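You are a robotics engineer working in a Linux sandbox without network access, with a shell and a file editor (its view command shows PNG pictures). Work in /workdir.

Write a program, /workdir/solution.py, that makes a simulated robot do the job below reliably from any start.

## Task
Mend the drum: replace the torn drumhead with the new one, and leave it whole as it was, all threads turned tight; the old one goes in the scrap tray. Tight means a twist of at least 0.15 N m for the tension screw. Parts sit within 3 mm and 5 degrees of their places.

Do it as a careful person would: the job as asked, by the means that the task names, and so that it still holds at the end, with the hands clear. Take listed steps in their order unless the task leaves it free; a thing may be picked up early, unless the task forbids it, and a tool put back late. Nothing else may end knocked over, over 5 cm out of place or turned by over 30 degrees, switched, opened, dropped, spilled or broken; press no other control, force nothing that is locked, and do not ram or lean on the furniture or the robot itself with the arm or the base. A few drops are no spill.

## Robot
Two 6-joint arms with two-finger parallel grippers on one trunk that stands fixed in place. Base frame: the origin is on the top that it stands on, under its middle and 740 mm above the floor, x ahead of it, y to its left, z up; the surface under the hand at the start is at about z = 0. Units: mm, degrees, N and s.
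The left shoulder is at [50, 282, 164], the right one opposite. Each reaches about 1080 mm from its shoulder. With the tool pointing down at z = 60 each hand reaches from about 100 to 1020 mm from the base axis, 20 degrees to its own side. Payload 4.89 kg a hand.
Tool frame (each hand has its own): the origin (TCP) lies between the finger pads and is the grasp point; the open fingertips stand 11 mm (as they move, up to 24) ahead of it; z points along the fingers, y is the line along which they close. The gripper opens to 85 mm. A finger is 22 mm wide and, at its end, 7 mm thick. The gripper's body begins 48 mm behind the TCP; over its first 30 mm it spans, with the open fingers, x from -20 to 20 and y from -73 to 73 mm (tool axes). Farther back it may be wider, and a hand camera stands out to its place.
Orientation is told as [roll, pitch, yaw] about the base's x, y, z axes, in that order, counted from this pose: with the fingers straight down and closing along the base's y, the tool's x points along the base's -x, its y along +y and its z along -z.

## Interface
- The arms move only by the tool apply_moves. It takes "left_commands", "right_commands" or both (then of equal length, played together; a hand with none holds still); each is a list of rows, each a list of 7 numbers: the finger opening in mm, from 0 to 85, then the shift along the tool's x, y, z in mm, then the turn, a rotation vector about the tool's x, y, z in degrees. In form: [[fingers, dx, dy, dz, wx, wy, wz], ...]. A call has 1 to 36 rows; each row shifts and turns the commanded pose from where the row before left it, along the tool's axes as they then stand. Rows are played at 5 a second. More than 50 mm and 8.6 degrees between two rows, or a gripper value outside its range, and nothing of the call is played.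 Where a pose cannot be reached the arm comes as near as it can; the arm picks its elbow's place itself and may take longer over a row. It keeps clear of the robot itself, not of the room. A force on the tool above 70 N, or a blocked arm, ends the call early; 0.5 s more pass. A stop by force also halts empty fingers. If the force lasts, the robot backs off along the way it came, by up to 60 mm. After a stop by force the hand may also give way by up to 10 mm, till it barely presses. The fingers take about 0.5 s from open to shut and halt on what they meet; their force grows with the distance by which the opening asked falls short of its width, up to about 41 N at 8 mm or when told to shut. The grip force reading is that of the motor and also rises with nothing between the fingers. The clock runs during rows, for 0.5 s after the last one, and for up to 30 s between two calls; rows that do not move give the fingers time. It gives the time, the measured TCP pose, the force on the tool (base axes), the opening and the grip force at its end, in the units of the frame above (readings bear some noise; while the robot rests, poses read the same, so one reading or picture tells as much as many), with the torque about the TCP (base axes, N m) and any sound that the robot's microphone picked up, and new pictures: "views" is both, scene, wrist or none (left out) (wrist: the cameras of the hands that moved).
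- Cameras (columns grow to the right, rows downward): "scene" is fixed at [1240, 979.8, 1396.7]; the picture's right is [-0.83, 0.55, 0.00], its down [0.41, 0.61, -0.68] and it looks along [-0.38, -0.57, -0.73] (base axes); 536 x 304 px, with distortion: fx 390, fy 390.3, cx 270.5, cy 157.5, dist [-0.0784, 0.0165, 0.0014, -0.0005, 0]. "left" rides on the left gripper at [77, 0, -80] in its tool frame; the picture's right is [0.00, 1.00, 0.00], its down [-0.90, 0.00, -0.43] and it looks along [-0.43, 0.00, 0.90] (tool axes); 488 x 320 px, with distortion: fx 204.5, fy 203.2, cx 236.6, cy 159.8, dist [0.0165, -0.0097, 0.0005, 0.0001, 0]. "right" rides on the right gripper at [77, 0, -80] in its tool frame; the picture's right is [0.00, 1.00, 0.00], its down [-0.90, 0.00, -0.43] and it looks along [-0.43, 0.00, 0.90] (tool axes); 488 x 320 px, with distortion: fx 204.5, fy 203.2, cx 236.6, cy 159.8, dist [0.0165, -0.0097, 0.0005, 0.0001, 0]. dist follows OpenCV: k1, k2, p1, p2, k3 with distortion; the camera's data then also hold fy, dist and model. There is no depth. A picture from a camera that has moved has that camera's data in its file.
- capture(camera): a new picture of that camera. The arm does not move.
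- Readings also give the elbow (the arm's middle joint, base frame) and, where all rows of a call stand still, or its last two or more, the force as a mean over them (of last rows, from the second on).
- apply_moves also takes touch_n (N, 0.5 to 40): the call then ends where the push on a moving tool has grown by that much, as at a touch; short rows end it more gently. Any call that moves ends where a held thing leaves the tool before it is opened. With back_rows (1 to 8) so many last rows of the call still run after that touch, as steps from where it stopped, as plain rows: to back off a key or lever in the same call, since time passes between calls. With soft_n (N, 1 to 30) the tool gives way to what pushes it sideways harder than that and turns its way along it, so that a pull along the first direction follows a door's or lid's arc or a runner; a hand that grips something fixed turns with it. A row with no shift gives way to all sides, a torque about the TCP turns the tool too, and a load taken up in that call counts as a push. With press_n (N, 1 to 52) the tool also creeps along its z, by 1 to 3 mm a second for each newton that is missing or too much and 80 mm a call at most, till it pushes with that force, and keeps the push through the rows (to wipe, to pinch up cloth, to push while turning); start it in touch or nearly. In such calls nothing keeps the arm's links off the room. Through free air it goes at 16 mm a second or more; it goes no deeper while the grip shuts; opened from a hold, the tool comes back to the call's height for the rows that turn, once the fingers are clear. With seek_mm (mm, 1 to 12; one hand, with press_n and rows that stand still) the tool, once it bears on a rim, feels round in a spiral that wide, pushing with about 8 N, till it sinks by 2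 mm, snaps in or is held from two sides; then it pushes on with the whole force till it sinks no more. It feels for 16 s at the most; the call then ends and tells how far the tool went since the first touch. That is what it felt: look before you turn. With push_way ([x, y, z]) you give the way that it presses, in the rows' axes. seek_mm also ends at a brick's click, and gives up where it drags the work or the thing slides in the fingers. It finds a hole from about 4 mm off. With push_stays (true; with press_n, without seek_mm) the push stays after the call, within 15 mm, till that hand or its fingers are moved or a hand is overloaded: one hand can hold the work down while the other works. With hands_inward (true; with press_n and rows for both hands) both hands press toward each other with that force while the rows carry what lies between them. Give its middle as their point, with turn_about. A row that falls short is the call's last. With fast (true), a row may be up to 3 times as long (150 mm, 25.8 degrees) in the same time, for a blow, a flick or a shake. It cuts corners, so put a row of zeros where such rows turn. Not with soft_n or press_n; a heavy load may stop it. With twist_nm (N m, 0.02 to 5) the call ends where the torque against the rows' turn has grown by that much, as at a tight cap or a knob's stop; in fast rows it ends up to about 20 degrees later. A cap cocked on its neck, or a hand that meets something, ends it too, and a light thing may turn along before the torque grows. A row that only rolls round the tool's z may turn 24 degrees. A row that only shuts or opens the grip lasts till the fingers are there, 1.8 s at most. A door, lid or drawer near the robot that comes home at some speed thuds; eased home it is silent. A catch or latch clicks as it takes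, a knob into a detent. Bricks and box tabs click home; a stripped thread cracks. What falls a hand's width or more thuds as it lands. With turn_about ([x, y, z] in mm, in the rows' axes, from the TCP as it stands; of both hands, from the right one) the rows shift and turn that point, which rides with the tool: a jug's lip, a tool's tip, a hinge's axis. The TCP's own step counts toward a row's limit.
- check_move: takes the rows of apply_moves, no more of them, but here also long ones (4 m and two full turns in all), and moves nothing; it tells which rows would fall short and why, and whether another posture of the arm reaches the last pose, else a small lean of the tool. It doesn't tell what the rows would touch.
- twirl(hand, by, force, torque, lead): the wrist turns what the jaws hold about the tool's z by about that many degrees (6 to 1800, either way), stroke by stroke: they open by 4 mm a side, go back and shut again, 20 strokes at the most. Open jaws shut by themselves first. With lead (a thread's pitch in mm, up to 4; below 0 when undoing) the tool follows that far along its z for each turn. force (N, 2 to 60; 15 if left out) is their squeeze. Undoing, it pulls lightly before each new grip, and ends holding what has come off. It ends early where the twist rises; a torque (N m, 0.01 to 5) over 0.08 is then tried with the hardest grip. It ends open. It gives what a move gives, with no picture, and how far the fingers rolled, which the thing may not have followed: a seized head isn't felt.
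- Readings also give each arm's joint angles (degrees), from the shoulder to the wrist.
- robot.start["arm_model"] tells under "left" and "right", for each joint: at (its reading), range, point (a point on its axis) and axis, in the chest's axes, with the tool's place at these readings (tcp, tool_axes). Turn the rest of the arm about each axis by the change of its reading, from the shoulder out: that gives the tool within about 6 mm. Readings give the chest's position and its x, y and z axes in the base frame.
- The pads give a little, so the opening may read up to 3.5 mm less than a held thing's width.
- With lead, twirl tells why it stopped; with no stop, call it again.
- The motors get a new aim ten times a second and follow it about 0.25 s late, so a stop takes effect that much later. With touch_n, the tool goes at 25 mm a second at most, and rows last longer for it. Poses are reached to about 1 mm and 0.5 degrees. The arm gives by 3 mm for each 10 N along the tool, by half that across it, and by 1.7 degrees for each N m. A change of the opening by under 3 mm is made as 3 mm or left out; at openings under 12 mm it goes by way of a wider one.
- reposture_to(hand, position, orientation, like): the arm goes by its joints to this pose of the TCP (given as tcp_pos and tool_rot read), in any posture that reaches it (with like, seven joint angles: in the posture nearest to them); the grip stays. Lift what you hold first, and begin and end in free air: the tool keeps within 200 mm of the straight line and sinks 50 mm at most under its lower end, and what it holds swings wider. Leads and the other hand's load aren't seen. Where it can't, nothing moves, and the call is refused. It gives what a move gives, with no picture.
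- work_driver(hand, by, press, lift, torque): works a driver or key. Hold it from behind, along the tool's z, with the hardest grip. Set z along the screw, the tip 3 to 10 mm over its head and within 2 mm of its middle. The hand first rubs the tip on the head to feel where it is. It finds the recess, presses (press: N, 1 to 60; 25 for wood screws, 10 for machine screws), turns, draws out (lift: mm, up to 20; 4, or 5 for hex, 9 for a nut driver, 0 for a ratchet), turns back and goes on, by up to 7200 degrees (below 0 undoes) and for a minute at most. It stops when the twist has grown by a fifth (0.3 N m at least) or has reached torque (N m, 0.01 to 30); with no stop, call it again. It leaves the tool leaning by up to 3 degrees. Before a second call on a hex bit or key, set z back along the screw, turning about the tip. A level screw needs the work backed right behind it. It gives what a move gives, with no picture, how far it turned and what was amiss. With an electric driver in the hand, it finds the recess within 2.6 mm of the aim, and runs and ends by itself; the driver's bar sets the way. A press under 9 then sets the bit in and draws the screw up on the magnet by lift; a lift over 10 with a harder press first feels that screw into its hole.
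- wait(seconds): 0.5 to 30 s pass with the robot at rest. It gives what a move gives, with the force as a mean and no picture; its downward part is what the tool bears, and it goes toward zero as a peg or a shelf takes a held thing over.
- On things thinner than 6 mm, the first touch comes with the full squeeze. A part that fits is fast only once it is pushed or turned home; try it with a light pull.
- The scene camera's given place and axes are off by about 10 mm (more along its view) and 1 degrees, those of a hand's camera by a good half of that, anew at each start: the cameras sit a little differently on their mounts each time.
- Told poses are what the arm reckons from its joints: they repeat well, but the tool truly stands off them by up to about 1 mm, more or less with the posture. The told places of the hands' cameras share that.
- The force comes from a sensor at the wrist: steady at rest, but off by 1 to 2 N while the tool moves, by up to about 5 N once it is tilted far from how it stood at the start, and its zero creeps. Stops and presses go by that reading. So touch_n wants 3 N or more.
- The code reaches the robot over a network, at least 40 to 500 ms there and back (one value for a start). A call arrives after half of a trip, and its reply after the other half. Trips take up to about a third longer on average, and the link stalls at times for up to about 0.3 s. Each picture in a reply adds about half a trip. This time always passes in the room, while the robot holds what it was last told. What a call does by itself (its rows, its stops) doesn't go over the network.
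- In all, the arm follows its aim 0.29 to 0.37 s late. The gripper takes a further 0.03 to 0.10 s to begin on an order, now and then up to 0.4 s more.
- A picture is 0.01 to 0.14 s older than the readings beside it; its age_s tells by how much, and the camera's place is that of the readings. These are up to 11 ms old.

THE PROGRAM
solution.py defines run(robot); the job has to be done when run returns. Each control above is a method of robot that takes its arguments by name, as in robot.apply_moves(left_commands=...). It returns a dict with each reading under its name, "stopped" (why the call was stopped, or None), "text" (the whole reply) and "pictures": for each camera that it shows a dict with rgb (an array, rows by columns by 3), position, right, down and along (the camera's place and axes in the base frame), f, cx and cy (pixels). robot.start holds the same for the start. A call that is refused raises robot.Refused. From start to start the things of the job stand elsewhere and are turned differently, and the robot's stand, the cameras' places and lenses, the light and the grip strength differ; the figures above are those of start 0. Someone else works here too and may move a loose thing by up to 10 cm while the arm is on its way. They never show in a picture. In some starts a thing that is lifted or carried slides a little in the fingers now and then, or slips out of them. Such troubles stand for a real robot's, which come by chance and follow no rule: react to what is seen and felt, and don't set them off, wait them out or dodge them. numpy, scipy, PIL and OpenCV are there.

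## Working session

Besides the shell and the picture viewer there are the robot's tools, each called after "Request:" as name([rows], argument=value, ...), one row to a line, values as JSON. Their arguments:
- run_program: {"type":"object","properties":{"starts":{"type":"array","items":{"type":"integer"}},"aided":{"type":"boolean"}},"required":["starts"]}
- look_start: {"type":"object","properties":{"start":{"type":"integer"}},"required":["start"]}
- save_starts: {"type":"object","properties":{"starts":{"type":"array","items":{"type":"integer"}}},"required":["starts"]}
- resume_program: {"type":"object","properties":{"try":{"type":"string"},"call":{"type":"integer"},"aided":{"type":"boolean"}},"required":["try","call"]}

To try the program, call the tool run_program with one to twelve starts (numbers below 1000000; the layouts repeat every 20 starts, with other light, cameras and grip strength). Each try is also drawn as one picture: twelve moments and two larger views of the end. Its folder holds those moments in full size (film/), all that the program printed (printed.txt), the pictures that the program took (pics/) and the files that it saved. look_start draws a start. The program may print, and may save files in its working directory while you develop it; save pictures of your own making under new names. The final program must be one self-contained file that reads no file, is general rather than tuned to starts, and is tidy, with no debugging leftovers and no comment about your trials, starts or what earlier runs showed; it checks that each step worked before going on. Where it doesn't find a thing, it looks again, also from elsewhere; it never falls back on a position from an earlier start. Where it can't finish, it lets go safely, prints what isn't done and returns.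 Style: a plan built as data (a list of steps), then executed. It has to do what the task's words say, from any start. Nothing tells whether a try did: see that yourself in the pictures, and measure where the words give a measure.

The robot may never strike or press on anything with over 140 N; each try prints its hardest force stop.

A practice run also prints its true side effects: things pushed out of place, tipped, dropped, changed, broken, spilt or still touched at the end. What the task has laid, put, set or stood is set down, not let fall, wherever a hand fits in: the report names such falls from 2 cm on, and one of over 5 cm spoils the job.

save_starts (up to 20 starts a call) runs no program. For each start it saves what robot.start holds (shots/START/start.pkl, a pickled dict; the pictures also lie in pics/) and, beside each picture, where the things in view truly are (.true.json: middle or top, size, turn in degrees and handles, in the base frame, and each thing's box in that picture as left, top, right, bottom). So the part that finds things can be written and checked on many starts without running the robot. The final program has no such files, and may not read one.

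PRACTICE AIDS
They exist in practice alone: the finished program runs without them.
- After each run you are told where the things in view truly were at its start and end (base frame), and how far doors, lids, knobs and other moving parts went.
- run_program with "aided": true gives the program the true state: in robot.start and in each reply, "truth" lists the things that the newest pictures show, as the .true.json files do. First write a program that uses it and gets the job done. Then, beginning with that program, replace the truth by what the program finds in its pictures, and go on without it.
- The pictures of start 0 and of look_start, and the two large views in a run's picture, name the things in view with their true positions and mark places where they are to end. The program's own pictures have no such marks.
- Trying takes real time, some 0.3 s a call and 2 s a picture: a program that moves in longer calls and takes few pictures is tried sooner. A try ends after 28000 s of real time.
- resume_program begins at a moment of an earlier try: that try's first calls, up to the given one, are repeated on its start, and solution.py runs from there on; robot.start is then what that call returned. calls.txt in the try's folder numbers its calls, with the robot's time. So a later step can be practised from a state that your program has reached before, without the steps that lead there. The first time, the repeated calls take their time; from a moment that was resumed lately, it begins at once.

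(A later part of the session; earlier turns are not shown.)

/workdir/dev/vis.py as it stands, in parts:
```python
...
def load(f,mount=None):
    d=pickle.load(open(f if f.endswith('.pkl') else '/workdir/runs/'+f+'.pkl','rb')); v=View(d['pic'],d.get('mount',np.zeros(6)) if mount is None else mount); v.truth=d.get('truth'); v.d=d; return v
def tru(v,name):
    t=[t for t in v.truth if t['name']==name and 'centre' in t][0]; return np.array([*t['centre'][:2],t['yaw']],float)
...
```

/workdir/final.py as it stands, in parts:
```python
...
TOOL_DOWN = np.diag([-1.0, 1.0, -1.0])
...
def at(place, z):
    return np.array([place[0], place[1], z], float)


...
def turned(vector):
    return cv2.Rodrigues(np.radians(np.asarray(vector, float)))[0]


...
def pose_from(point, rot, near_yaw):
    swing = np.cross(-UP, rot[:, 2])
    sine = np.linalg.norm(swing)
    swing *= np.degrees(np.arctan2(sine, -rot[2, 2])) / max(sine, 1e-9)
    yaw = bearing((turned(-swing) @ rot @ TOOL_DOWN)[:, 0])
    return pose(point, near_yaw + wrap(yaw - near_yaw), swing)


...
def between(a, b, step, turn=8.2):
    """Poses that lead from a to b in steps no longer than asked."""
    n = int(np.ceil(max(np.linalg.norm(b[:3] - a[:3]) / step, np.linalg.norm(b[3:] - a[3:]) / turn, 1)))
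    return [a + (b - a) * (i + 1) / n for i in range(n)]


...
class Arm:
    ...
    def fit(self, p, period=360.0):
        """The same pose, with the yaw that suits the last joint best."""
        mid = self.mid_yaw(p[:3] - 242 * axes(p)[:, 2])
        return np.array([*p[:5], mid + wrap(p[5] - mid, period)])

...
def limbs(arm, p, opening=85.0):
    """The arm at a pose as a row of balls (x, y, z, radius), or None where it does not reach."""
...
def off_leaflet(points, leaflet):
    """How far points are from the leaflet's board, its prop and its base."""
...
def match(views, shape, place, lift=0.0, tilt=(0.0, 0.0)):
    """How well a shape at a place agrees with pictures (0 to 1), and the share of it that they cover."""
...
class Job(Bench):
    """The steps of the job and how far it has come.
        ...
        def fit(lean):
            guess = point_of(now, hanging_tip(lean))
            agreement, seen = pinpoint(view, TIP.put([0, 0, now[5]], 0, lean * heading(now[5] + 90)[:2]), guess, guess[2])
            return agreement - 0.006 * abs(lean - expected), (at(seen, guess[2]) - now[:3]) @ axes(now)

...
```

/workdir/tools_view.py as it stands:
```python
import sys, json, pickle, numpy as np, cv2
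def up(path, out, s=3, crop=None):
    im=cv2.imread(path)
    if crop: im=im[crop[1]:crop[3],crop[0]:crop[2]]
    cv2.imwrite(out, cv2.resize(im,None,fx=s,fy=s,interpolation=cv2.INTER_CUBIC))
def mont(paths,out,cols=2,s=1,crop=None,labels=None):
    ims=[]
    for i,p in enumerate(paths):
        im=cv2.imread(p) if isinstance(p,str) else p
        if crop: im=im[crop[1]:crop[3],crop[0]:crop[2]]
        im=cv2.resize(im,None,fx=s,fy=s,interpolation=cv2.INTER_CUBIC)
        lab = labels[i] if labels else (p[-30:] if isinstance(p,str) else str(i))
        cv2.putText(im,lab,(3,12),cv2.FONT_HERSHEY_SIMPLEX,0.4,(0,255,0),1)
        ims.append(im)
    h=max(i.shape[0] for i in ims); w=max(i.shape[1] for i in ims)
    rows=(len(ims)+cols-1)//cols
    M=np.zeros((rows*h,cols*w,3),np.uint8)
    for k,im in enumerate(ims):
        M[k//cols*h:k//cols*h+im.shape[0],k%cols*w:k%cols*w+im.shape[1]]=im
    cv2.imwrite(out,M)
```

```bash
cd /workdir; for s in 120 122 126 129; do echo "=== $s"; grep -E "^!!|LOCATED|HOLD|   lie" runs/034_start$s/log.txt | cut -c1-170; done
```

```text
=== 120
   HOLD left (45, -90, 0) pose [658.7, -72.8, 127.5, 0.0, -0.0, -88.9] patch [230.0, 270.0, -89.1]
   HOLD left (315, -90, 0) pose [289.1, 212.8, 35.5, 0.0, -0.0, -134.8] patch [230.8, 270.5, 0.2]
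!! dropped out 42 [547.7, -43.9, 151.6]
   lie 256 0.53 [565.1, -75.9, 105.6] [-3.9, -22.0]
   lie 384 0.66 [578.1, -77.3, 101.8] [0.4, 0.9]
   lie 384 0.64 [578.0, -77.1, 87.6] [0.9, 0.3]
   LOCATED hoop  [578.1, -77.3, 101.8] yaw 46 tilt [0.4, 0.9] 1 TRUE [([578.0, -76.0, 102.0], 1.0, 0)]
   HOLD left (115, 90, 0) pose [500.9, -51.1, 128.2, 0.4, 0.9, -108.8] patch [230.0, 270.0, 136.2]
   HOLD left (315, -90, 0) pose [230.5, 187.8, 35.5, 0.0, -0.0, -179.3] patch [229.4, 269.8, -44.3]
!! dropped back 122 [489.5, 12.1, 183.0]
   lie 256 0.63 [493.5, 82.3, 16.7] [10.2, 0.9]
   lie 384 0.54 [492.4, 85.6, 16.1] [-3.2, 1.4]
   lie 384 0.45 [491.9, 86.7, 8.8] [1.0, -1.2]
   LOCATED hoop  [492.4, 85.6, 16.1] yaw 20 tilt [-3.2, 1.4] 3 TRUE [([492.0, 85.0, 15.0], 65.0, 3)]
   HOLD left (135, 90, 0) pose [418.5, 121.3, 40.9, -3.2, 1.4, -114.7] patch [230.0, 270.0, 110.3]
   HOLD left (315, 90, 0) pose [303.3, 234.9, 35.5, 0.0, -0.0, 65.3] patch [228.9, 269.2, 20.3]
!! dropped out 336 [338.6, 164.5, 288.1]
   lie 256 0.64 [386.8, 145.9, 50.9] [-2.9, -5.9]
   lie 384 0.57 [388.2, 146.6, 45.9] [-1.0, -10.4]
   lie 384 0.45 [388.5, 146.5, 39.4] [2.7, -5.5]
   LOCATED hoop  [388.2, 146.6, 45.9] yaw 88 tilt [-1.0, -10.4] 10 TRUE [([388.0, 146.0, 45.0], 132.0, 10)]
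   HOLD left (315, 90, -22) pose [449.2, 196.2, 79.9, 15.0, 4.8, 134.0] patch [230.0, 270.0, 42.6]
   HOLD left (45, 90, 0) pose [312.4, 267.3, 35.5, 0.0, -0.0, 89.2] patch [230.5, 268.4, -45.8]
!! dropped out 89 [513.3, -12.4, 150.0]
   lie 256 0.77 [560.6, -60.8, 99.9] [-3.3, -8.3]
   lie 384 0.65 [563.1, -59.2, 104.9] [-12.3, -9.3]
   lie 384 0.53 [564.7, -60.2, 94.5] [-5.6, -3.0]
   LOCATED hoop  [563.1, -59.2, 104.9] yaw 46 tilt [-12.3, -9.3] 15 TRUE [([562.0, -57.0, 105.0], 90.0, 16)]
   HOLD left (315, 90, -22) pose [640.3, -60.2, 142.2, 9.8, -8.7, 92.6] patch [230.0, 270.0, 45.8]
   HOLD left (45, 90, 0) pose [236.1, 189.2, 35.5, 0.0, -0.0, 2.8] patch [232.0, 271.1, -132.2]
!! dropped out 48 [541.2, -42.7, 151.7]
   lie 256 0.47 [558.4, -60.3, 105.5] [-21.5, -29.3]
   lie 384 0.63 [575.2, -77.0, 102.0] [1.1, -0.7]
   lie 384 0.57 [575.5, -78.2, 95.7] [-3.0, -4.1]
   LOCATED hoop  [575.2, -77.0, 102.0] yaw 46 tilt [1.1, -0.7] 1 TRUE [([575.0, -75.0, 102.0], -179.0, 0)]
   HOLD left (335, 90, 0) pose [651.3, -47.7, 128.5, 1.1, -0.7, 111.3] patch [230.0, 270.0, 1.3]
=== 122
!! TROUBLE Trouble('the drum did not follow the hand')
   HOLD left (45, 90, 0) pose [666.9, -107.7, 127.5, 0.0, -0.0, 94.0] patch [245.0, 270.0, -41.2]
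   HOLD left (225, -90, 0) pose [327.3, 274.5, 35.5, 0.0, -0.0, -87.2] patch [245.4, 270.5, 137.8]
!! dropped back 463 [264.1, 216.3, 210.9]
   lie 256 0.69 [259.6, 251.8, 20.4] [7.1, 1.9]
   lie 384 0.66 [259.3, 253.8, 12.7] [-0.1, 0.5]
   lie 384 0.6 [259.5, 254.2, 1.8] [0.9, -1.5]
   LOCATED hoop  [259.3, 253.8, 12.7] yaw 56 tilt [-0.1, 0.5] 1 TRUE [([259.0, 253.0, 10.0], 101.0, 0)]
   HOLD left (45, 90, 0) pose [339.0, 269.1, 35.5, 0.0, -0.0, 100.8] patch [258.5, 253.8, -34.2]
!! dropped back 453 [285.9, 223.1, 151.3]
   lie 256 0.68 [267.1, 250.4, 14.3] [3.2, -2.2]
   lie 384 0.68 [267.3, 252.0, 12.5] [0.0, 0.2]
   lie 384 0.59 [267.5, 252.6, 1.5] [0.3, -1.7]
   LOCATED hoop  [267.3, 252.0, 12.5] yaw 56 tilt [0.0, 0.2] 0 TRUE [([268.0, 251.0, 10.0], 101.0, 0)]
   HOLD left (45, -90, 0) pose [348.0, 268.4, 35.5, 0.0, -0.0, -78.8] patch [267.5, 252.5, -33.8]
!! dropped back 41 [561.4, -83.8, 138.0]
   lie 256 0.78 [566.4, -41.7, 73.7] [-48.6, -13.6]
   lie 384 0.57 [567.1, -41.6, 71.9] [-48.4, -12.8]
   lie 384 0.46 [567.1, -41.8, 72.5] [-48.9, -13.1]
   LOCATED hoop  [567.1, -41.6, 71.9] yaw 55 tilt [-48.4, -12.8] 50 TRUE [([566.0, -40.0, 72.0], 97.0, 51)]
   HOLD left (335, 90, -22) pose [639.2, 4.3, 77.2, -29.1, -1.8, 117.3] patch [245.0, 270.0, 54.7]
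   HOLD left (315, 90, 0) pose [324.7, 287.6, 35.5, 0.0, -0.0, 103.0] patch [244.8, 269.1, 58.0]
!! dropped back 94 [525.4, -45.2, 148.0]
   lie 256 0.73 [517.5, -14.7, 65.5] [-33.2, -24.1]
   lie 384 0.6 [517.2, -15.3, 64.0] [-33.5, -23.3]
   lie 384 0.45 [517.3, -14.9, 63.8] [-33.9, -23.4]
   LOCATED hoop  [517.2, -15.3, 64.0] yaw 86 tilt [-33.5, -23.3] 41 TRUE [([516.0, -14.0, 63.0], 39.0, 42)]
   HOLD left (315, 90, -45) pose [582.2, 37.1, 83.0, 0.9, 5.7, 129.2] patch [245.0, 270.0, 85.7]
   HOLD left (315, -90, 0) pose [311.7, 209.7, 35.5, 0.0, -0.0, -131.9] patch [250.6, 264.4, 3.1]
!! TROUBLE Trouble('the hoop is not between the fingers')
   HOLD left (315, -90, 0) pose [316.9, 284.6, 35.5, 0.0, -0.0, -127.1] patch [251.5, 334.1, 7.9]
!! dropped out 134 [507.2, -5.8, 153.1]
   lie 256 0.72 [545.0, -24.4, 74.1] [-41.5, -17.4]
   lie 384 0.58 [546.8, -26.9, 67.3] [-41.4, -17.8]
   lie 384 0.43 [546.8, -26.9, 67.2] [-41.6, -17.8]
   LOCATED hoop  [546.8, -26.9, 67.3] yaw 67 tilt [-41.4, -17.8] 45 TRUE [([546.0, -25.0, 68.0], 23.0, 46)]
   HOLD left (315, -90, 45) pose [621.8, 5.8, 92.6, 0.2, -0.6, -67.3] patch [245.0, 270.0, 67.4]
=== 126
   HOLD left (315, -90, 0) pose [573.1, -135.6, 127.5, 0.0, -0.0, -123.2] patch [245.0, 270.0, 11.9]
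   HOLD left (315, -90, 0) pose [313.2, 224.5, 35.5, 0.0, -0.0, -123.0] patch [244.4, 269.2, 12.0]
!! dropped back 160 [401.6, 32.0, 198.0]
   lie 256 0.61 [402.9, 51.7, 51.8] [10.3, -22.6]
   lie 384 0.54 [404.7, 50.4, 53.4] [11.0, -22.0]
   lie 384 0.4 [404.7, 50.5, 53.6] [11.0, -22.5]
   LOCATED hoop  [404.7, 50.4, 53.4] yaw 17 tilt [11.0, -22.0] 25 TRUE [([404.0, 51.0, 52.0], 64.0, 25)]
   HOLD left (45, -90, 22) pose [436.6, 111.2, 104.6, 21.0, -1.9, -24.3] patch [245.0, 270.0, -28.2]
!! TROUBLE Trouble('the drum was not found')
!! TROUBLE Trouble('the drum was not found')
=== 129
   HOLD right (135, -90, 0) pose [491.9, 46.8, 127.5, 0.0, -0.0, 75.4] patch [530.0, -465.0, -14.4]
   HOLD right (45, 90, 0) pose [486.8, -395.6, 35.5, 0.0, -0.0, -149.9] patch [527.9, -466.6, 75.1]
!! dropped back 140 [558.3, -113.3, 138.0]
   lie 256 0.64 [595.3, -189.6, 14.4] [0.9, 6.2]
   lie 384 0.64 [595.1, -188.8, 13.0] [-0.3, 2.9]
   lie 384 0.52 [595.5, -189.0, 7.0] [-2.2, -1.8]
   LOCATED hoop  [595.1, -188.8, 13.0] yaw 53 tilt [-0.3, 2.9] 3 TRUE [([597.0, -187.0, 15.0], -172.0, 3)]
   HOLD right (205, 90, -22) pose [570.1, -266.9, 38.0, -5.0, -18.6, -12.3] patch [590.0, -435.0, -37.4]
   HOLD right (315, 90, 0) pose [670.8, -421.2, 35.5, 0.0, -0.0, 99.6] patch [589.9, -434.8, 54.6]
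!! dropped out 139 [575.7, -111.7, 157.6]
   lie 256 0.79 [554.6, -68.6, 68.4] [44.3, -7.8]
   lie 384 0.59 [553.5, -68.7, 66.3] [44.3, -8.0]
   lie 384 0.44 [553.5, -68.2, 66.1] [44.3, -8.5]
   LOCATED hoop  [553.5, -68.7, 66.3] yaw 37 tilt [44.3, -8.0] 45 TRUE [([555.0, -68.0, 68.0], 83.0, 46)]
   HOLD right (135, 90, -22) pose [470.3, -66.6, 86.5, 22.5, -5.0, -98.2] patch [590.0, -435.0, 37.1]
   HOLD right (315, 90, 0) pose [669.0, -445.6, 35.5, 0.0, -0.0, 82.5] patch [587.7, -434.9, 37.5]
!! dropped back 126 [575.6, -99.2, 138.0]
   lie 256 0.7 [578.0, -160.0, 20.7] [-8.9, 1.0]
   lie 384 0.64 [579.1, -159.8, 12.5] [-0.8, 2.9]
   lie 384 0.54 [579.3, -160.6, 5.6] [-1.5, -2.3]
   LOCATED hoop  [579.1, -159.8, 12.5] yaw 40 tilt [-0.8, 2.9] 3 TRUE [([581.0, -158.0, 15.0], 85.0, 3)]
   HOLD right (225, 90, -22) pose [564.7, -240.4, 37.8, -2.6, -19.0, -4.6] patch [590.0, -435.0, -49.8]
   HOLD right (315, 90, 0) pose [671.0, -439.4, 35.5, 0.0, -0.0, 87.0] patch [589.1, -435.1, 42.0]
!! dropped out 42 [572.7, -15.4, 144.0]
   lie 256 0.77 [409.9, -220.2, 35.7] [0.9, -4.7]
   lie 384 0.48 [411.1, -221.0, 30.8] [0.9, 0.4]
   lie 384 0.45 [411.1, -221.0, 31.6] [-0.1, 0.5]
   lie 256 0.5 [717.1, -191.5, 62.1] [0.6, 73.4]
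   lie 384 0.25 [716.2, -186.5, 63.4] [-0.3, 72.4]
   lie 384 0.3 [725.7, -176.7, 20.9] [1.9, 78.7]
   lie 256 0.61 [579.9, 24.0, 100.8] [-10.9, 12.5]
   lie 384 0.71 [573.6, 25.3, 102.0] [0.9, -0.4]
   lie 384 0.65 [573.7, 25.7, 87.1] [0.6, 0.6]
   LOCATED hoop  [573.6, 25.3, 102.0] yaw 32 tilt [0.9, -0.4] 1 TRUE [([573.0, 27.0, 102.0], -12.0, 0)]
   HOLD right (45, -90, 0) pose [591.3, 104.9, 128.4, 0.9, -0.4, -12.6] patch [530.0, -465.0, 77.4]
   HOLD right (135, 90, 0) pose [484.6, -398.5, 35.5, 0.0, -0.0, -146.3] patch [530.1, -466.7, -11.3]
!! dropped back 150 [562.8, -124.4, 138.0]
   lie 256 0.66 [544.4, -149.5, 34.4] [-12.7, 12.4]
   lie 384 0.61 [545.6, -150.2, 33.9] [-11.2, 13.9]
   lie 384 0.46 [544.7, -151.3, 32.7] [-8.6, 11.8]
   LOCATED hoop  [545.6, -150.2, 33.9] yaw 0 tilt [-11.2, 13.9] 18 TRUE [([548.0, -148.0, 36.0], 46.0, 18)]
   HOLD right (315, 90, -22) pose [603.4, -209.6, 55.8, 4.5, -1.6, 45.0] patch [590.0, -435.0, -134.6]
```

```bash
cd /workdir; cat dev/t29.py; cd dev; python t29.py 034 2>&1 | cut -c1-200 | tail -40
```

```text
from vis import *
import os
for d in sorted(glob.glob('/workdir/runs/'+sys.argv[1]+'*')):
    last={}; out=[]
    for f in sorted(glob.glob(d+'/v0*.pkl')):
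        D=pickle.load(open(f,'rb'))
        for t in D['truth'] or []:
            if t['name'] in('drum leaflet','scrap tray','drumhead stand','screw stand') and 'centre' in t:
                c=np.array(t['centre'][:2]); n=t['name']
                if n in last and np.linalg.norm(c-last[n][0])>2.5: out.append((n,last[n][1],os.path.basename(f)[:-4],D['step'],(c-last[n][0]).tolist()))
                if n not in last or np.linalg.norm(c-last[n][0])>2.5: last[n]=[c,None]
                last[n][1]=os.path.basename(f)[:-4]
    print(d[-8:],out)
ims=[load('032_start106/'+n).picture['rgb'][:200,:,::-1] for n in('v0248l','v0250l','v0256l','v0264l')]+[load('032_start102/'+n).picture['rgb'][:200,:,::-1] for n in('v0317l','v0321l')]
cv2.imwrite('/tmp/a.png',cv2.resize(np.vstack([np.hstack(ims[i:i+2]) for i in(0,2,4)]),None,fx=1.5,fy=1.5))
start120 [('drum leaflet', 'v0278l', 'v0292l', 'recover 0', [28.0, -4.0]), ('scrap tray', 'v0296l', 'v0308r', 'recover 1', [1.0, 7.0]), ('drum leaflet', 'v0296l', 'v0312r', 'recover 1', [-5.0, -17.0])
start122 []
start126 [('drum leaflet', 'v0247l', 'v0264r', 'recover 0', [-8.0, -1.0])]
start129 [('drum leaflet', 'v0241r', 'v0259r', 'drop 0', [5.0, -1.0]), ('drum leaflet', 'v0303r', 'v0319r', 'recover 1', [5.0, -1.0])]
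```

```bash
cd /workdir; f(){ awk -v a=$2 -v b=$3 '/^#/{n=substr($1,2)+0} n>=a&&n<=b' runs/$1/log.txt | grep -v " view \|   lie\|   fit" | sed 's/ T \[[^]]*\]//; s/[][,]//g' | cut -c1-130; }; f 034_start120 277 292; echo; f 034_start126 246 275; echo; f 034_start129 240 259;  echo; f 034_start129 302 319; grep -h "STEP bring" runs/034_start12[069]/log.txt | cut -c1-250
```

```text
#277 t=753.1 l 247.1 270.5 259.3 0.0 -0.1 -0.4 F 0.0 -0.3 0.4 o 14.1 0.1 
   HOLD left (115 90 0) pose 500.9 -51.1 128.2 0.4 0.9 -108.8 patch 230.0 270.0 136.2
#279 t=757.9 l 501.6 -51.5 229.8 -1.2 0.1 -108.6 F 0.0 0.2 -0.2 o 24.8 0.0 
#280 t=761.9 l 501.9 -51.2 152.7 -1.1 0.0 -109.0 F 0.1 -0.6 0.1 o 24.8 0.1 {'touch_n': 5.0}
#281 t=763.9 l 501.6 -50.9 127.9 -1.1 0.0 -109.0 F 0.1 0.4 0.5 o 24.8 0.0 {'touch_n': 5.0}
#282 t=765.2 l 500.7 -51.5 127.9 -0.8 0.4 -108.4 F 0.3 -0.4 0.2 o 24.8 0.0 
#283 t=766.5 l 501.8 -50.9 128.2 -1.1 0.0 -109.0 F 0.4 0.3 -0.5 o 24.8 0.1 
#284 t=767.7 l 500.3 -50.9 128.8 -1.1 0.0 -109.0 F 0.7 0.0 0.1 o 24.8 0.0 
#285 t=769.2 l 500.2 -50.9 129.0 -1.1 0.0 -109.0 F 0.53 0.47 0.57 o 4.4 36.7 
#286 t=771.5 l 499.6 -50.5 158.5 -0.9 0.1 -109.0 F 0.0 -0.3 -1.9 o 4.4 37.0 
#287 t=775.0 l 202.8 192.4 226.7 -0.3 -0.4 -18.9 F 0.9 -0.2 -2.1 o 4.4 37.4 
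#288 t=782.6 l 202.0 193.0 60.2 0.0 -0.3 -18.9 F 0.9 0.0 -1.6 o 4.4 37.4 {'touch_n': 5.0}
#289 t=787.4 l 203.0 192.4 37.5 -0.3 0.0 -18.9 F 0.7 0.4 -1.2 o 4.4 37.5 {'touch_n': 5.0} stopped in row 19 (left hand): TOUCH
#290 t=789.1 l 202.8 192.2 36.7 -0.3 0.0 -18.9 F 0.46 0.24 0.0 o 24.8 0.1 
#291 t=791.6 l 253.1 262.0 229.5 0.0 0.0 -18.9 F 0.5 -0.2 0.0 o 24.8 0.1 
== STEP drop 1 call 292 

#246 t=565.9 l 229.9 247.3 229.6 0.4 -0.3 -123.0 F -0.5 0.1 -0.1 o 24.8 0.1 
   HOLD left (315 -90 0) pose 313.2 224.5 35.5 0.0 -0.0 -123.0 patch 244.4 269.2 12.0
#248 t=567.7 l 313.5 223.9 229.8 -0.5 -0.1 -123.1 F -0.3 -0.1 -0.5 o 24.8 0.1 
#249 t=575.1 l 312.7 225.2 61.2 -0.2 0.0 -123.0 F -0.4 -0.5 0.2 o 24.8 0.1 {'touch_n': 5.0}
#250 t=576.0 l 313.4 224.5 60.2 0.2 -0.1 -123.0 F -0.8 -0.6 0.0 o 24.8 0.0 
#251 t=577.7 l 313.3 224.8 35.8 0.2 -0.2 -123.0 F -0.4 -0.1 -0.1 o 24.8 0.1 {'touch_n': 5.0}
#252 t=578.9 l 313.3 224.8 35.8 0.2 -0.1 -123.1 F -0.58 0.11 0.2 o 4.7 46.3 
#253 t=580.8 l 313.2 224.2 66.0 0.1 0.1 -123.0 F -0.8 -0.3 -2.6 o 4.7 45.9 
#254 t=582.2 l 312.5 224.3 163.9 0.1 0.0 -123.0 F 0.0 -0.4 -2.3 o 4.7 46.2 
#255 t=585.3 l 521.8 -74.7 194.7 -0.2 0.3 -123.0 F -0.4 -0.3 -0.3 o 13.9 0.2 
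!! dropped back 160 401.6 32.0 198.0
#256 t=586.2 l 521.7 -74.5 200.0 0.1 0.2 -123.0 F -0.3 -0.3 -1.0 o 13.9 0.1 
#257 t=587.0 r 337.9 -287.4 400.5 -0.2 -0.3 -0.1 F -0.27 -0.19 0.08 o 38.1 0.1 
== STEP recover 0 call 257 
#258 t=591.3 l 340.3 330.3 396.5 -0.3 -0.2 -0.2 F -0.3 0.1 0.2 o 13.9 0.0 
#259 t=594.8 r 561.2 -54.7 409.6 0.1 -0.2 -104.4 F -0.3 -0.5 -0.1 o 38.1 0.1 
#261 t=598.0 r 477.9 78.1 409.8 -0.2 0.0 -14.1 F 0.0 -0.6 -0.4 o 38.1 0.0 
#263 t=601.3 r 344.7 -5.8 409.4 -0.3 -0.4 75.9 F 0.0 -0.5 0.1 o 38.1 0.0 
#265 t=604.6 r 427.9 -138.0 409.5 0.0 0.1 165.6 F -0.6 -0.2 -0.5 o 38.1 0.1 
#267 t=619.2 r 340.3 -287.9 399.1 0.3 0.1 0.0 F -0.3 0.3 -0.2 o 38.1 0.1 
#268 t=622.7 l 334.6 59.5 271.6 -0.2 0.2 103.8 F -0.1 -0.8 0.2 o 13.9 0.1 
#270 t=625.9 l 412.0 126.4 271.6 -0.5 0.2 13.9 F -0.5 0.2 -0.3 o 13.9 0.0 
#272 t=629.1 l 479.6 48.3 271.9 0.0 0.2 -76.3 F -0.6 0.2 -0.4 o 13.9 0.1 
#274 t=632.3 l 401.5 -19.0 271.3 0.0 -0.2 -166.4 F 0.0 0.1 -0.5 o 13.9 0.1 
   LOCATED hoop  404.7 50.4 53.4 yaw 17 tilt 11.0 -22.0 25 TRUE (404.0 51.0 52.0 64.0 25)

#240 t=542.0 r 475.4 149.0 229.9 -0.1 0.4 -87.6 F 0.0 -0.2 1.2 o 38.5 0.0 
   pin 24 0.98 545.4 188.1 off 2.0 0.5
   pin 32 0.29 538.0 191.2 off -5.4 3.7
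== STEP lay the hoop aside call 241 
#242 t=553.5 r 554.2 -395.2 260.1 0.2 0.3 2.5 F 0.9 -0.1 1.0 o 38.5 0.0 
#244 t=556.6 r 605.6 29.2 283.5 -0.1 0.0 2.4 F 0.3 -0.6 0.9 o 38.5 0.1 
   HOLD right (135 -90 0) pose 491.9 46.8 127.5 0.0 -0.0 75.4 patch 530.0 -465.0 -14.4
#246 t=560.0 r 492.7 46.9 229.6 -0.1 0.0 75.4 F 0.0 -0.3 1.2 o 25.2 0.0 
#247 t=563.8 r 492.8 46.7 152.3 -0.1 0.0 75.3 F 0.4 -0.7 1.0 o 25.2 0.0 {'touch_n': 5.0}
#248 t=564.8 r 491.7 47.3 152.2 -0.1 0.0 75.3 F 0.5 -0.5 1.5 o 25.2 0.1 
#249 t=566.6 r 491.6 47.4 128.0 -0.1 0.0 75.3 F 0.4 -0.3 1.4 o 25.2 0.1 {'touch_n': 5.0}
#250 t=567.9 r 491.5 47.4 127.9 -0.1 0.0 75.4 F 0.21 -0.35 1.39 o 4.9 36.7 
#251 t=569.9 r 491.2 46.7 157.8 0.2 0.0 75.3 F -0.3 -0.4 -1.1 o 4.9 36.3 
#252 t=572.8 r 488.1 -393.7 163.4 0.0 -0.3 30.6 F 0.1 -0.4 -0.7 o 4.9 36.5 
#253 t=577.7 r 488.2 -393.8 60.1 0.0 -0.3 30.6 F -0.1 0.0 -0.6 o 4.9 36.8 {'touch_n': 5.0}
#254 t=582.3 r 488.1 -393.9 36.3 -0.2 -0.2 30.6 F 0.2 -0.7 -0.2 o 4.9 36.6 {'touch_n': 5.0} stopped in row 20 (right hand): TOUCH
#255 t=583.6 r 488.1 -393.9 36.3 -0.1 -0.2 30.6 F 0.12 -0.51 0.81 o 24.8 0.2 
#256 t=585.9 r 560.1 -382.5 228.7 0.3 0.5 30.6 F 0.0 -0.5 1.6 o 24.8 0.1 
== STEP drop 0 call 257 
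#258 t=591.5 r 599.4 43.0 270.7 0.0 0.1 30.5 F 0.4 -0.1 1.4 o 24.8 0.1 

#302 t=721.7 r 551.3 53.2 271.0 0.0 -0.1 122.8 F 0.0 -0.8 1.3 o 24.8 0.0 
#304 t=725.2 r 576.3 -383.2 229.7 -0.1 -0.2 122.8 F 0.5 -0.2 1.1 o 24.8 0.1 
   HOLD right (315 90 0) pose 670.8 -421.2 35.5 0.0 -0.0 99.6 patch 589.9 -434.8 54.6
#306 t=727.3 r 671.5 -422.1 229.7 -0.2 0.0 99.6 F -0.4 -0.3 0.5 o 24.8 0.1 
#307 t=734.9 r 671.0 -421.5 61.5 -0.2 -0.1 99.7 F 0.5 -0.9 1.6 o 24.8 0.0 {'touch_n': 5.0}
#308 t=735.8 r 671.0 -421.7 60.4 0.1 0.2 99.7 F 0.2 -0.6 2.2 o 24.8 0.0 
#309 t=737.5 r 670.4 -420.9 35.4 0.1 0.2 99.7 F 0.7 -0.1 2.2 o 24.8 0.2 {'touch_n': 5.0}
#310 t=738.9 r 670.4 -420.8 35.4 0.2 0.2 99.6 F 0.44 -0.08 2.03 o 4.9 36.8 
#311 t=740.9 r 671.1 -420.8 65.3 -0.1 0.2 99.7 F 0.1 -1.1 -1.0 o 4.9 36.6 
#312 t=745.4 r 652.0 5.8 162.8 0.2 0.0 75.7 F -0.3 -0.2 -0.7 o 4.9 36.3 
#313 t=748.1 r 661.4 -206.1 196.4 0.0 -0.1 87.4 F 0.1 -0.7 2.0 o 14.0 0.2 
!! dropped out 139 575.7 -111.7 157.6
#314 t=749.1 l 340.1 327.2 399.5 0.2 0.1 -0.1 F 0.29 -0.91 -0.94 o 38.1 0.1 
#315 t=750.0 r 661.3 -206.0 199.5 0.0 -0.1 87.4 F 0.7 -0.6 1.1 o 14.0 0.1 
== STEP recover 1 call 315 
#316 t=752.5 r 515.9 -293.2 409.8 0.3 0.3 144.0 F 0.5 -0.9 1.2 o 14.0 0.1 
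#318 t=755.7 r 488.3 -138.3 409.7 0.0 0.0 53.9 F 0.2 -0.3 1.3 o 14.0 0.0 
== STEP bring the drum within reach call 24 {'drum': [575.9, -77.1, -43.6], 'new head': [447.5, -312.4, 0.0], 'stand': [467.1, 62.1, -9.3], 'tray': [467.7, 287.3, -6.9], 'leaflet': [201.5, -75.5, 0.1]}
== STEP bring the drum within reach call 24 {'drum': [502.7, -89.0, 12.7], 'new head': [432.1, -343.8, 0.0], 'stand': [507.4, 85.0, 11.9], 'tray': [471.0, 248.5, 0.3], 'leaflet': [200.2, -60.4, -1.2]}
== STEP bring the drum within reach call 24 {'drum': [574.9, 27.8, 31.0], 'new head': [442.4, -215.7, 0.0], 'stand': [477.0, 186.5, 2.3], 'tray': [452.0, 366.8, 16.8], 'leaflet': [196.5, -30.3, -0.7]}
```

```bash
cd /workdir/dev; cat > t32.py <<'E'
from vis import *
import ast
def moves(run,a,b):
    last={}
    for l in open(f'/workdir/runs/{run}/log.txt'):
        m=re.match(r'#(\d+) t=\S+ ([lr]) (\[.*?\]) (\[.*?\])',l)
        if m:
            n=int(m[1]); p=ast.literal_eval(m[3]); r=ast.literal_eval(m[4])
            if a<n<=b and m[2] in last: yield n,m[2],last[m[2]],(p,r)
            last[m[2]]=(p,r)
j=Job(Rb)
def P(arm,pr): return arm.fit(pose_from(np.array(pr[0]),Rotation.from_euler('xyz',pr[1],degrees=True).as_matrix()@TOOL_DOWN,0))
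for run,v0,b in [a.split(':') for a in sys.argv[1:]]:
    v=load(f'{run}/{v0}'); t=tru(v,'drum leaflet'); L=np.array([t[0],t[1],t[2]-90]); print(run,v0,'true',L,'est',v.d['state']['places']['leaflet'])
    for n,h,p,q in moves(run,int(v0[1:5]),int(b)):
        arm=j.left if h=='l' else j.right
        best=(999,)
        for x in between(P(arm,p),P(arm,q),15,5):
            B=limbs(arm,x)
            if B is None: continue
            g=off_leaflet(B[:,:3],L)-B[:,3]; best=min(best,(round(g.min(),1),int(g.argmin()),B[g.argmin()].round().tolist(),x.round().tolist()))
        if best[0]<25: print('  ',n,h,best)
E
python t32.py 034_start120:v0278l:292 034_start120:v0296l:312 034_start126:v0247l:264 034_start129:v0241r:259 034_start129:v0303r:319 032_start109:v0249r:262 032_start110:v0252r:269
```

```text
034_start120 v0278l true [200. -75.   0.] est [201.47 -75.51   0.15]
   287 l (np.float64(9.6), 72, [189.0, 152.0, 222.0, 14.0], [203.0, 192.0, 227.0, -0.0, -0.0, -19.0])
   288 l (np.float64(2.9), 68, [191.0, 160.0, 185.0, 22.0], [202.0, 193.0, 130.0, -0.0, -0.0, -19.0])
   289 l (np.float64(13.1), 63, [202.0, 193.0, 163.0, 45.0], [202.0, 193.0, 49.0, -0.0, -0.0, -19.0])
   290 l (np.float64(13.1), 63, [203.0, 193.0, 151.0, 45.0], [203.0, 192.0, 37.0, -0.0, 0.0, -19.0])
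   291 l (np.float64(17.4), 63, [206.0, 197.0, 164.0, 45.0], [206.0, 197.0, 50.0, -0.0, 0.0, -19.0])
034_start120 v0296l true [228. -79.  -7.] est [201.47 -75.51   0.15]
   297 l (np.float64(0.6), 74, [230.0, 146.0, 224.0, 14.0], [230.0, 188.0, 229.0, 0.0, -0.0, -179.0])
   298 l (np.float64(-1.2), 71, [230.0, 153.0, 214.0, 22.0], [230.0, 188.0, 159.0, 0.0, -0.0, -179.0])
   299 l (np.float64(9.6), 60, [230.0, 187.0, 224.0, 45.0], [231.0, 188.0, 35.0, 0.0, -0.0, -179.0])
   300 l (np.float64(10.0), 60, [230.0, 188.0, 224.0, 45.0], [230.0, 188.0, 36.0, 0.0, -0.0, -179.0])
   301 l (np.float64(10.1), 61, [230.0, 188.0, 229.0, 45.0], [231.0, 188.0, 65.0, 0.0, -0.0, -179.0])
   302 l (np.float64(-1.1), 71, [231.0, 153.0, 208.0, 22.0], [230.0, 188.0, 153.0, 0.0, -0.0, -179.0])
   303 l (np.float64(-10.8), 74, [252.0, 125.0, 177.0, 14.0], [252.0, 167.0, 182.0, 0.0, -0.0, -179.0])
   307 r (np.float64(24.3), 13, [76.0, -269.0, 289.0, 53.0], [652.0, -80.0, 411.0, -0.0, -0.0, -110.0])
034_start126 v0247l true [200. -60.  -1.] est [200.2  -60.44  -1.16]
034_start129 v0241r true [197. -29.  -1.] est [196.51 -30.31  -0.74]
   242 r (np.float64(15.0), 3, [154.0, -233.0, 164.0, 22.0], [554.0, -395.0, 260.0, 0.0, 0.0, 2.0])
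   244 r (np.float64(17.6), 11, [86.0, -285.0, 264.0, 53.0], [556.0, -381.0, 261.0, 0.0, 0.0, 2.0])
   252 r (np.float64(9.6), 3, [160.0, -237.0, 164.0, 22.0], [488.0, -394.0, 163.0, 0.0, -0.0, 31.0])
   253 r (np.float64(9.0), 11, [104.0, -289.0, 264.0, 53.0], [488.0, -394.0, 60.0, 0.0, -0.0, 31.0])
   254 r (np.float64(7.3), 11, [109.0, -290.0, 263.0, 53.0], [488.0, -394.0, 36.0, -0.0, -0.0, 31.0])
   255 r (np.float64(7.3), 11, [109.0, -290.0, 263.0, 53.0], [488.0, -394.0, 36.0, 0.0, -0.0, 31.0])
   256 r (np.float64(8.1), 11, [106.0, -289.0, 263.0, 53.0], [493.0, -393.0, 50.0, 0.0, -0.0, 31.0])
   258 r (np.float64(17.8), 11, [86.0, -284.0, 264.0, 53.0], [561.0, -368.0, 230.0, 0.0, 1.0, 31.0])
034_start129 v0303r true [202. -30.   1.] est [196.51 -30.31  -0.74]
   304 r (np.float64(21.4), 11, [92.0, -286.0, 264.0, 53.0], [576.0, -383.0, 230.0, 0.0, 0.0, 123.0])
   306 r (np.float64(8.0), 12, [123.0, -293.0, 279.0, 53.0], [672.0, -422.0, 230.0, 0.0, -0.0, 100.0])
   307 r (np.float64(4.5), 12, [142.0, -297.0, 272.0, 53.0], [671.0, -422.0, 62.0, 0.0, -0.0, 100.0])
   308 r (np.float64(4.4), 12, [142.0, -297.0, 272.0, 53.0], [671.0, -422.0, 60.0, -0.0, 0.0, 100.0])
   309 r (np.float64(4.4), 12, [144.0, -298.0, 271.0, 53.0], [671.0, -421.0, 48.0, -0.0, 0.0, 100.0])
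   310 r (np.float64(4.4), 12, [146.0, -298.0, 269.0, 53.0], [670.0, -421.0, 35.0, -0.0, 0.0, 100.0])
   311 r (np.float64(4.3), 12, [141.0, -297.0, 272.0, 53.0], [671.0, -421.0, 65.0, -0.0, -0.0, 100.0])
   312 r (np.float64(1.9), 12, [128.0, -290.0, 273.0, 53.0], [669.0, -364.0, 78.0, -0.0, -0.0, 97.0])
   313 r (np.float64(22.9), 13, [92.0, -277.0, 295.0, 53.0], [661.0, -206.0, 196.0, 0.0, -0.0, 87.0])
   315 r (np.float64(23.3), 13, [91.0, -277.0, 295.0, 53.0], [661.0, -206.0, 200.0, 0.0, -0.0, 87.0])
032_start109 v0249r true [198. -29.   0.] est [197.77 -28.73  -0.77]
   250 r (np.float64(22.0), 14, [79.0, -258.0, 298.0, 53.0], [653.0, 10.0, 229.0, 0.0, 0.0, 76.0])
   251 r (np.float64(11.8), 15, [97.0, -249.0, 309.0, 53.0], [653.0, 10.0, 128.0, -0.0, -0.0, 76.0])
   252 r (np.float64(11.7), 15, [97.0, -249.0, 309.0, 53.0], [653.0, 10.0, 128.0, 0.0, 0.0, 76.0])
   253 r (np.float64(14.0), 15, [96.0, -250.0, 310.0, 53.0], [653.0, 10.0, 142.0, -0.0, -0.0, 76.0])
   254 r (np.float64(5.7), 11, [120.0, -292.0, 260.0, 53.0], [670.0, -425.0, 198.0, -0.0, -0.0, 76.0])
   255 r (np.float64(6.4), 11, [127.0, -296.0, 259.0, 53.0], [671.0, -454.0, 186.0, 0.0, 0.0, 76.0])
   256 r (np.float64(8.4), 11, [142.0, -300.0, 253.0, 53.0], [671.0, -454.0, 46.0, 0.0, 0.0, 76.0])
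   257 r (np.float64(8.7), 11, [144.0, -300.0, 252.0, 53.0], [671.0, -454.0, 36.0, 0.0, 0.0, 76.0])
   258 r (np.float64(6.1), 11, [126.0, -295.0, 259.0, 53.0], [631.0, -437.0, 108.0, 0.0, 0.0, 76.0])
   260 r (np.float64(16.6), 3, [157.0, -235.0, 164.0, 22.0], [554.0, -403.0, 237.0, -0.0, -0.0, 73.0])
032_start110 v0252r true [201. -25.   0.] est [200.88 -24.48  -0.15]
   253 r (np.float64(14.6), 5, [135.0, -230.0, 212.0, 22.0], [578.0, -424.0, 260.0, -0.0, 0.0, 144.0])
   255 r (np.float64(18.8), 11, [98.0, -287.0, 264.0, 53.0], [581.0, -409.0, 259.0, -0.0, 0.0, 142.0])
   256 r (np.float64(13.9), 14, [92.0, -258.0, 295.0, 53.0], [659.0, -27.0, 125.0, 0.0, 1.0, 101.0])
   257 r (np.float64(13.5), 14, [92.0, -258.0, 295.0, 53.0], [660.0, -27.0, 126.0, 0.0, 1.0, 101.0])
   258 r (np.float64(13.8), 14, [92.0, -258.0, 295.0, 53.0], [660.0, -27.0, 126.0, 0.0, 1.0, 101.0])
   259 r (np.float64(16.0), 14, [90.0, -258.0, 297.0, 53.0], [660.0, -28.0, 141.0, 0.0, 1.0, 101.0])
   260 r (np.float64(10.8), 11, [121.0, -293.0, 260.0, 53.0], [671.0, -434.0, 227.0, -0.0, 0.0, 101.0])
   261 r (np.float64(10.8), 11, [126.0, -295.0, 259.0, 53.0], [672.0, -449.0, 186.0, -0.0, 0.0, 101.0])
   262 r (np.float64(12.0), 11, [140.0, -299.0, 253.0, 53.0], [671.0, -449.0, 56.0, 0.0, 0.0, 101.0])
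   263 r (np.float64(12.2), 11, [141.0, -299.0, 253.0, 53.0], [671.0, -449.0, 45.0, 0.0, -0.0, 101.0])
   264 r (np.float64(12.5), 11, [143.0, -300.0, 252.0, 53.0], [671.0, -449.0, 34.0, 0.0, -0.0, 101.0])
   265 r (np.float64(10.6), 11, [125.0, -294.0, 259.0, 53.0], [637.0, -433.0, 112.0, -0.0, -0.0, 101.0])
   267 r (np.float64(19.4), 11, [96.0, -287.0, 264.0, 53.0], [576.0, -404.0, 237.0, -0.0, -0.0, 97.0])
```

```bash
cd /workdir/dev; cat > t33.py <<'E'
from vis import *
import ast,os
j=Job(Rb)
def P(arm,pr): return arm.fit(pose_from(np.array(pr[0]),Rotation.from_euler('xyz',pr[1],degrees=True).as_matrix()@TOOL_DOWN,0))
rows=[]
for d in sorted(glob.glob('/workdir/runs/02[4-9]_*')+glob.glob('/workdir/runs/03[0-4]_*')):
    if not os.path.exists(d+'/log.txt'): continue
    seen=[]
    for f in sorted(glob.glob(d+'/v0*.pkl')):
        try: D=pickle.load(open(f,'rb'))
        except Exception: continue
        for t in D['truth'] or []:
            if t['name']=='drum leaflet' and 'centre' in t: seen.append((int(os.path.basename(f)[1:5]),np.array([*t['centre'][:2],t['yaw']-90.])))
    M=[]
    for l in open(d+'/log.txt'):
        m=re.match(r'#(\d+) t=\S+ ([lr]) (\[.*?\]) (\[.*?\])',l)
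        if m:
            arm=j.left if m[2]=='l' else j.right
            p=P(arm,(ast.literal_eval(m[3]),ast.literal_eval(m[4]))); B=limbs(arm,p)
            if B is None: continue
            inw=(B[2,:3]-B[0,:3])/60; up=(B[26,:3]-B[6,:3])/400
            M.append((int(m[1]),arm.base,inw,up,B))
    for (a,L),(b,L2) in zip(seen,seen[1:]):
        ms=[m for m in M if a<m[0]<b]
        if ms: rows.append((d[-12:],a,b,L,L2-L,ms))
pickle.dump(rows,open('/tmp/rows.pkl','wb')); print(len(rows))
E
python t33.py; cat > t34.py <<'E'
from vis import *
rows=pickle.load(open('/tmp/rows.pkl','rb'))
def near(L,ms):
    """points of the leaflet in the upper arm's frame (along, across, inward)"""
    u=np.linspace(0.3,1,30); pts=np.array([[96-150*a,y,265*a] for a in u for y in (-210,-200,-190,-180,180,190,200,210)])
    pts=at(L,0)+pts@turned([0,0,L[2]]).T
    out=[]
    for n,base,inw,up,B in ms:
        ac=np.cross(inw,up); ac*=-np.sign(ac[2]); out.append((pts-base)@np.array([up,ac,inw]).T)
    return np.concatenate(out)
R=[(r[0],r[1],r[2],r[4],near(r[3],r[5]),min((off_leaflet(m[4][:,:3],r[3])-m[4][:,3]).min() for m in r[5])) for r in rows]
moved=[r for r in R if np.linalg.norm(r[3][:2])>1.5]; still=[r for r in R if np.linalg.norm(r[3][:2])<=1.5]
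def hull(q,top,half,rad):
    s=np.maximum(np.maximum(-q[:,0],q[:,0]-425),0); a=np.hypot(s,q[:,1])-(half-rad); b=np.abs(q[:,2]-(top+70)/2)-((top-70)/2-rad)
    return (np.hypot(np.maximum(a,0),np.maximum(b,0))+np.minimum(np.maximum(a,b),0)-rad).min()
for r in moved: print(r[:4],'model',round(r[5],1),'hull',[round(hull(r[4],t,58,rad),1) for t in(200,210,220) for rad in (15,40)])
for t in (200,210,220):
  for rad in (15,40):
    print(t,rad,np.sort([hull(r[4],t,58,rad) for r in still])[:14].round(0))
import matplotlib; matplotlib.use('Agg'); import matplotlib.pyplot as plt
fig,ax=plt.subplots(1,4,figsize=(16,5))
S=np.concatenate([r[4] for r in still])
for a,(lo,hi) in zip(ax,((-60,40),(40,90),(90,150),(150,300))):
    q=S[(S[:,0]>lo)&(S[:,0]<hi)&(abs(S[:,1])<110)&(S[:,2]<260)]; a.plot(q[:,2],q[:,1],'g.',ms=2)
    for r in moved:
        q=r[4]; q=q[(q[:,0]>lo)&(q[:,0]<hi)&(abs(q[:,1])<110)&(q[:,2]<260)]; a.plot(q[:,2],q[:,1],'r.',ms=1)
    a.add_patch(plt.Circle((138,0),53,fill=False)); a.set_xlim(60,260); a.set_ylim(-60,110); a.set_aspect(1); a.set_title(f'along {lo}..{hi}')
plt.tight_layout(); plt.savefig('/tmp/a.png',dpi=80)
E
python t34.py
```

```text
2072
('/024_start30', 207, 219, array([4., 0., 1.])) model 2.8 hull [np.float64(3.0), np.float64(3.0), np.float64(-7.0), np.float64(-7.0), np.float64(-17.0), np.float64(-17.0)]
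('/024_start30', 219, 232, array([6., 2., 1.])) model -4.8 hull [np.float64(3.9), np.float64(3.9), np.float64(-6.1), np.float64(-6.1), np.float64(-16.1), np.float64(-16.1)]
('/024_start38', 272, 290, array([ 7., -2.,  2.])) model -16.5 hull [np.float64(-12.8), np.float64(-2.6), np.float64(-15.1), np.float64(-8.7), np.float64(-16.5), np.float64(-12.3)]
('/024_start47', 281, 301, array([-2., -1.,  0.])) model 4.4 hull [np.float64(-12.6), np.float64(-3.3), np.float64(-12.6), np.float64(-3.3), np.float64(-12.6), np.float64(-3.3)]
('/029_start34', 388, 397, array([-2.,  1.,  0.])) model 4.1 hull [np.float64(68.0), np.float64(68.0), np.float64(68.0), np.float64(68.0), np.float64(68.0), np.float64(68.0)]
('/029_start34', 634, 637, array([-11., -49.,  -1.])) model 4.6 hull [np.float64(65.7), np.float64(65.7), np.float64(65.7), np.float64(65.7), np.float64(65.7), np.float64(65.7)]
('032_start108', 270, 285, array([ 2., -1.,  1.])) model 2.6 hull [np.float64(16.4), np.float64(16.4), np.float64(16.4), np.float64(16.4), np.float64(16.4), np.float64(16.4)]
('032_start109', 249, 262, array([13., -4.,  3.])) model 6.4 hull [np.float64(-4.0), np.float64(-2.9), np.float64(-14.0), np.float64(-12.9), np.float64(-23.4), np.float64(-22.9)]
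('032_start110', 252, 269, array([ 7., -2.,  2.])) model 11.0 hull [np.float64(0.3), np.float64(1.4), np.float64(-9.7), np.float64(-8.6), np.float64(-19.7), np.float64(-18.6)]
('034_start120', 278, 292, array([28., -4., -7.])) model 9.6 hull [np.float64(107.9), np.float64(110.0), np.float64(107.9), np.float64(108.7), np.float64(107.9), np.float64(108.0)]
('034_start120', 296, 312, array([ -5., -17.,   1.])) model 0.6 hull [np.float64(10.9), np.float64(11.3), np.float64(10.9), np.float64(11.3), np.float64(10.9), np.float64(11.3)]
('034_start120', 341, 352, array([-7., -3.,  2.])) model 29.5 hull [np.float64(65.6), np.float64(65.6), np.float64(65.6), np.float64(65.6), np.float64(65.6), np.float64(65.6)]
('034_start126', 247, 264, array([-8., -1.,  1.])) model 32.9 hull [np.float64(43.2), np.float64(43.4), np.float64(43.2), np.float64(43.4), np.float64(43.2), np.float64(43.4)]
('034_start129', 241, 259, array([ 5., -1.,  2.])) model 7.3 hull [np.float64(-6.1), np.float64(-3.8), np.float64(-16.1), np.float64(-13.8), np.float64(-23.8), np.float64(-23.8)]
('034_start129', 303, 319, array([ 5., -1.,  1.])) model 4.3 hull [np.float64(-5.2), np.float64(-5.2), np.float64(-15.2), np.float64(-15.2), np.float64(-25.2), np.float64(-25.2)]
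('034_start129', 349, 364, array([2., 0., 1.])) model 6.6 hull [np.float64(-2.8), np.float64(-2.8), np.float64(-12.8), np.float64(-12.8), np.float64(-22.8), np.float64(-22.8)]
200 15 [-13. -12. -11.  -9.  -8.  -5.  -5.  -5.  -4.  -4.  -3.  -3.  -3.  -3.]
200 40 [-8. -7. -5. -5. -4. -3. -3. -3. -3. -3. -2. -2. -2. -2.]
210 15 [-15. -13. -13. -13. -13. -13. -12. -12. -11.  -9.  -9.  -8.  -8.  -8.]
210 40 [-13. -13. -12. -11.  -9.  -8.  -8.  -8.  -8.  -8.  -8.  -7.  -5.  -5.]
220 15 [-25. -23. -23. -23. -19. -18. -18. -18. -18. -16. -14. -13. -11. -10.]
220 40 [-23. -23. -21. -20. -19. -18. -18. -18. -12. -11. -10. -10.  -9.  -8.]Traceback (most recent call last):
  File "/workdir/dev/t34.py", line 20, in <module>
    import matplotlib; matplotlib.use('Agg'); import matplotlib.pyplot as plt
    ^^^^^^^^^^^^^^^^^
ModuleNotFoundError: No module named 'matplotlib'
```

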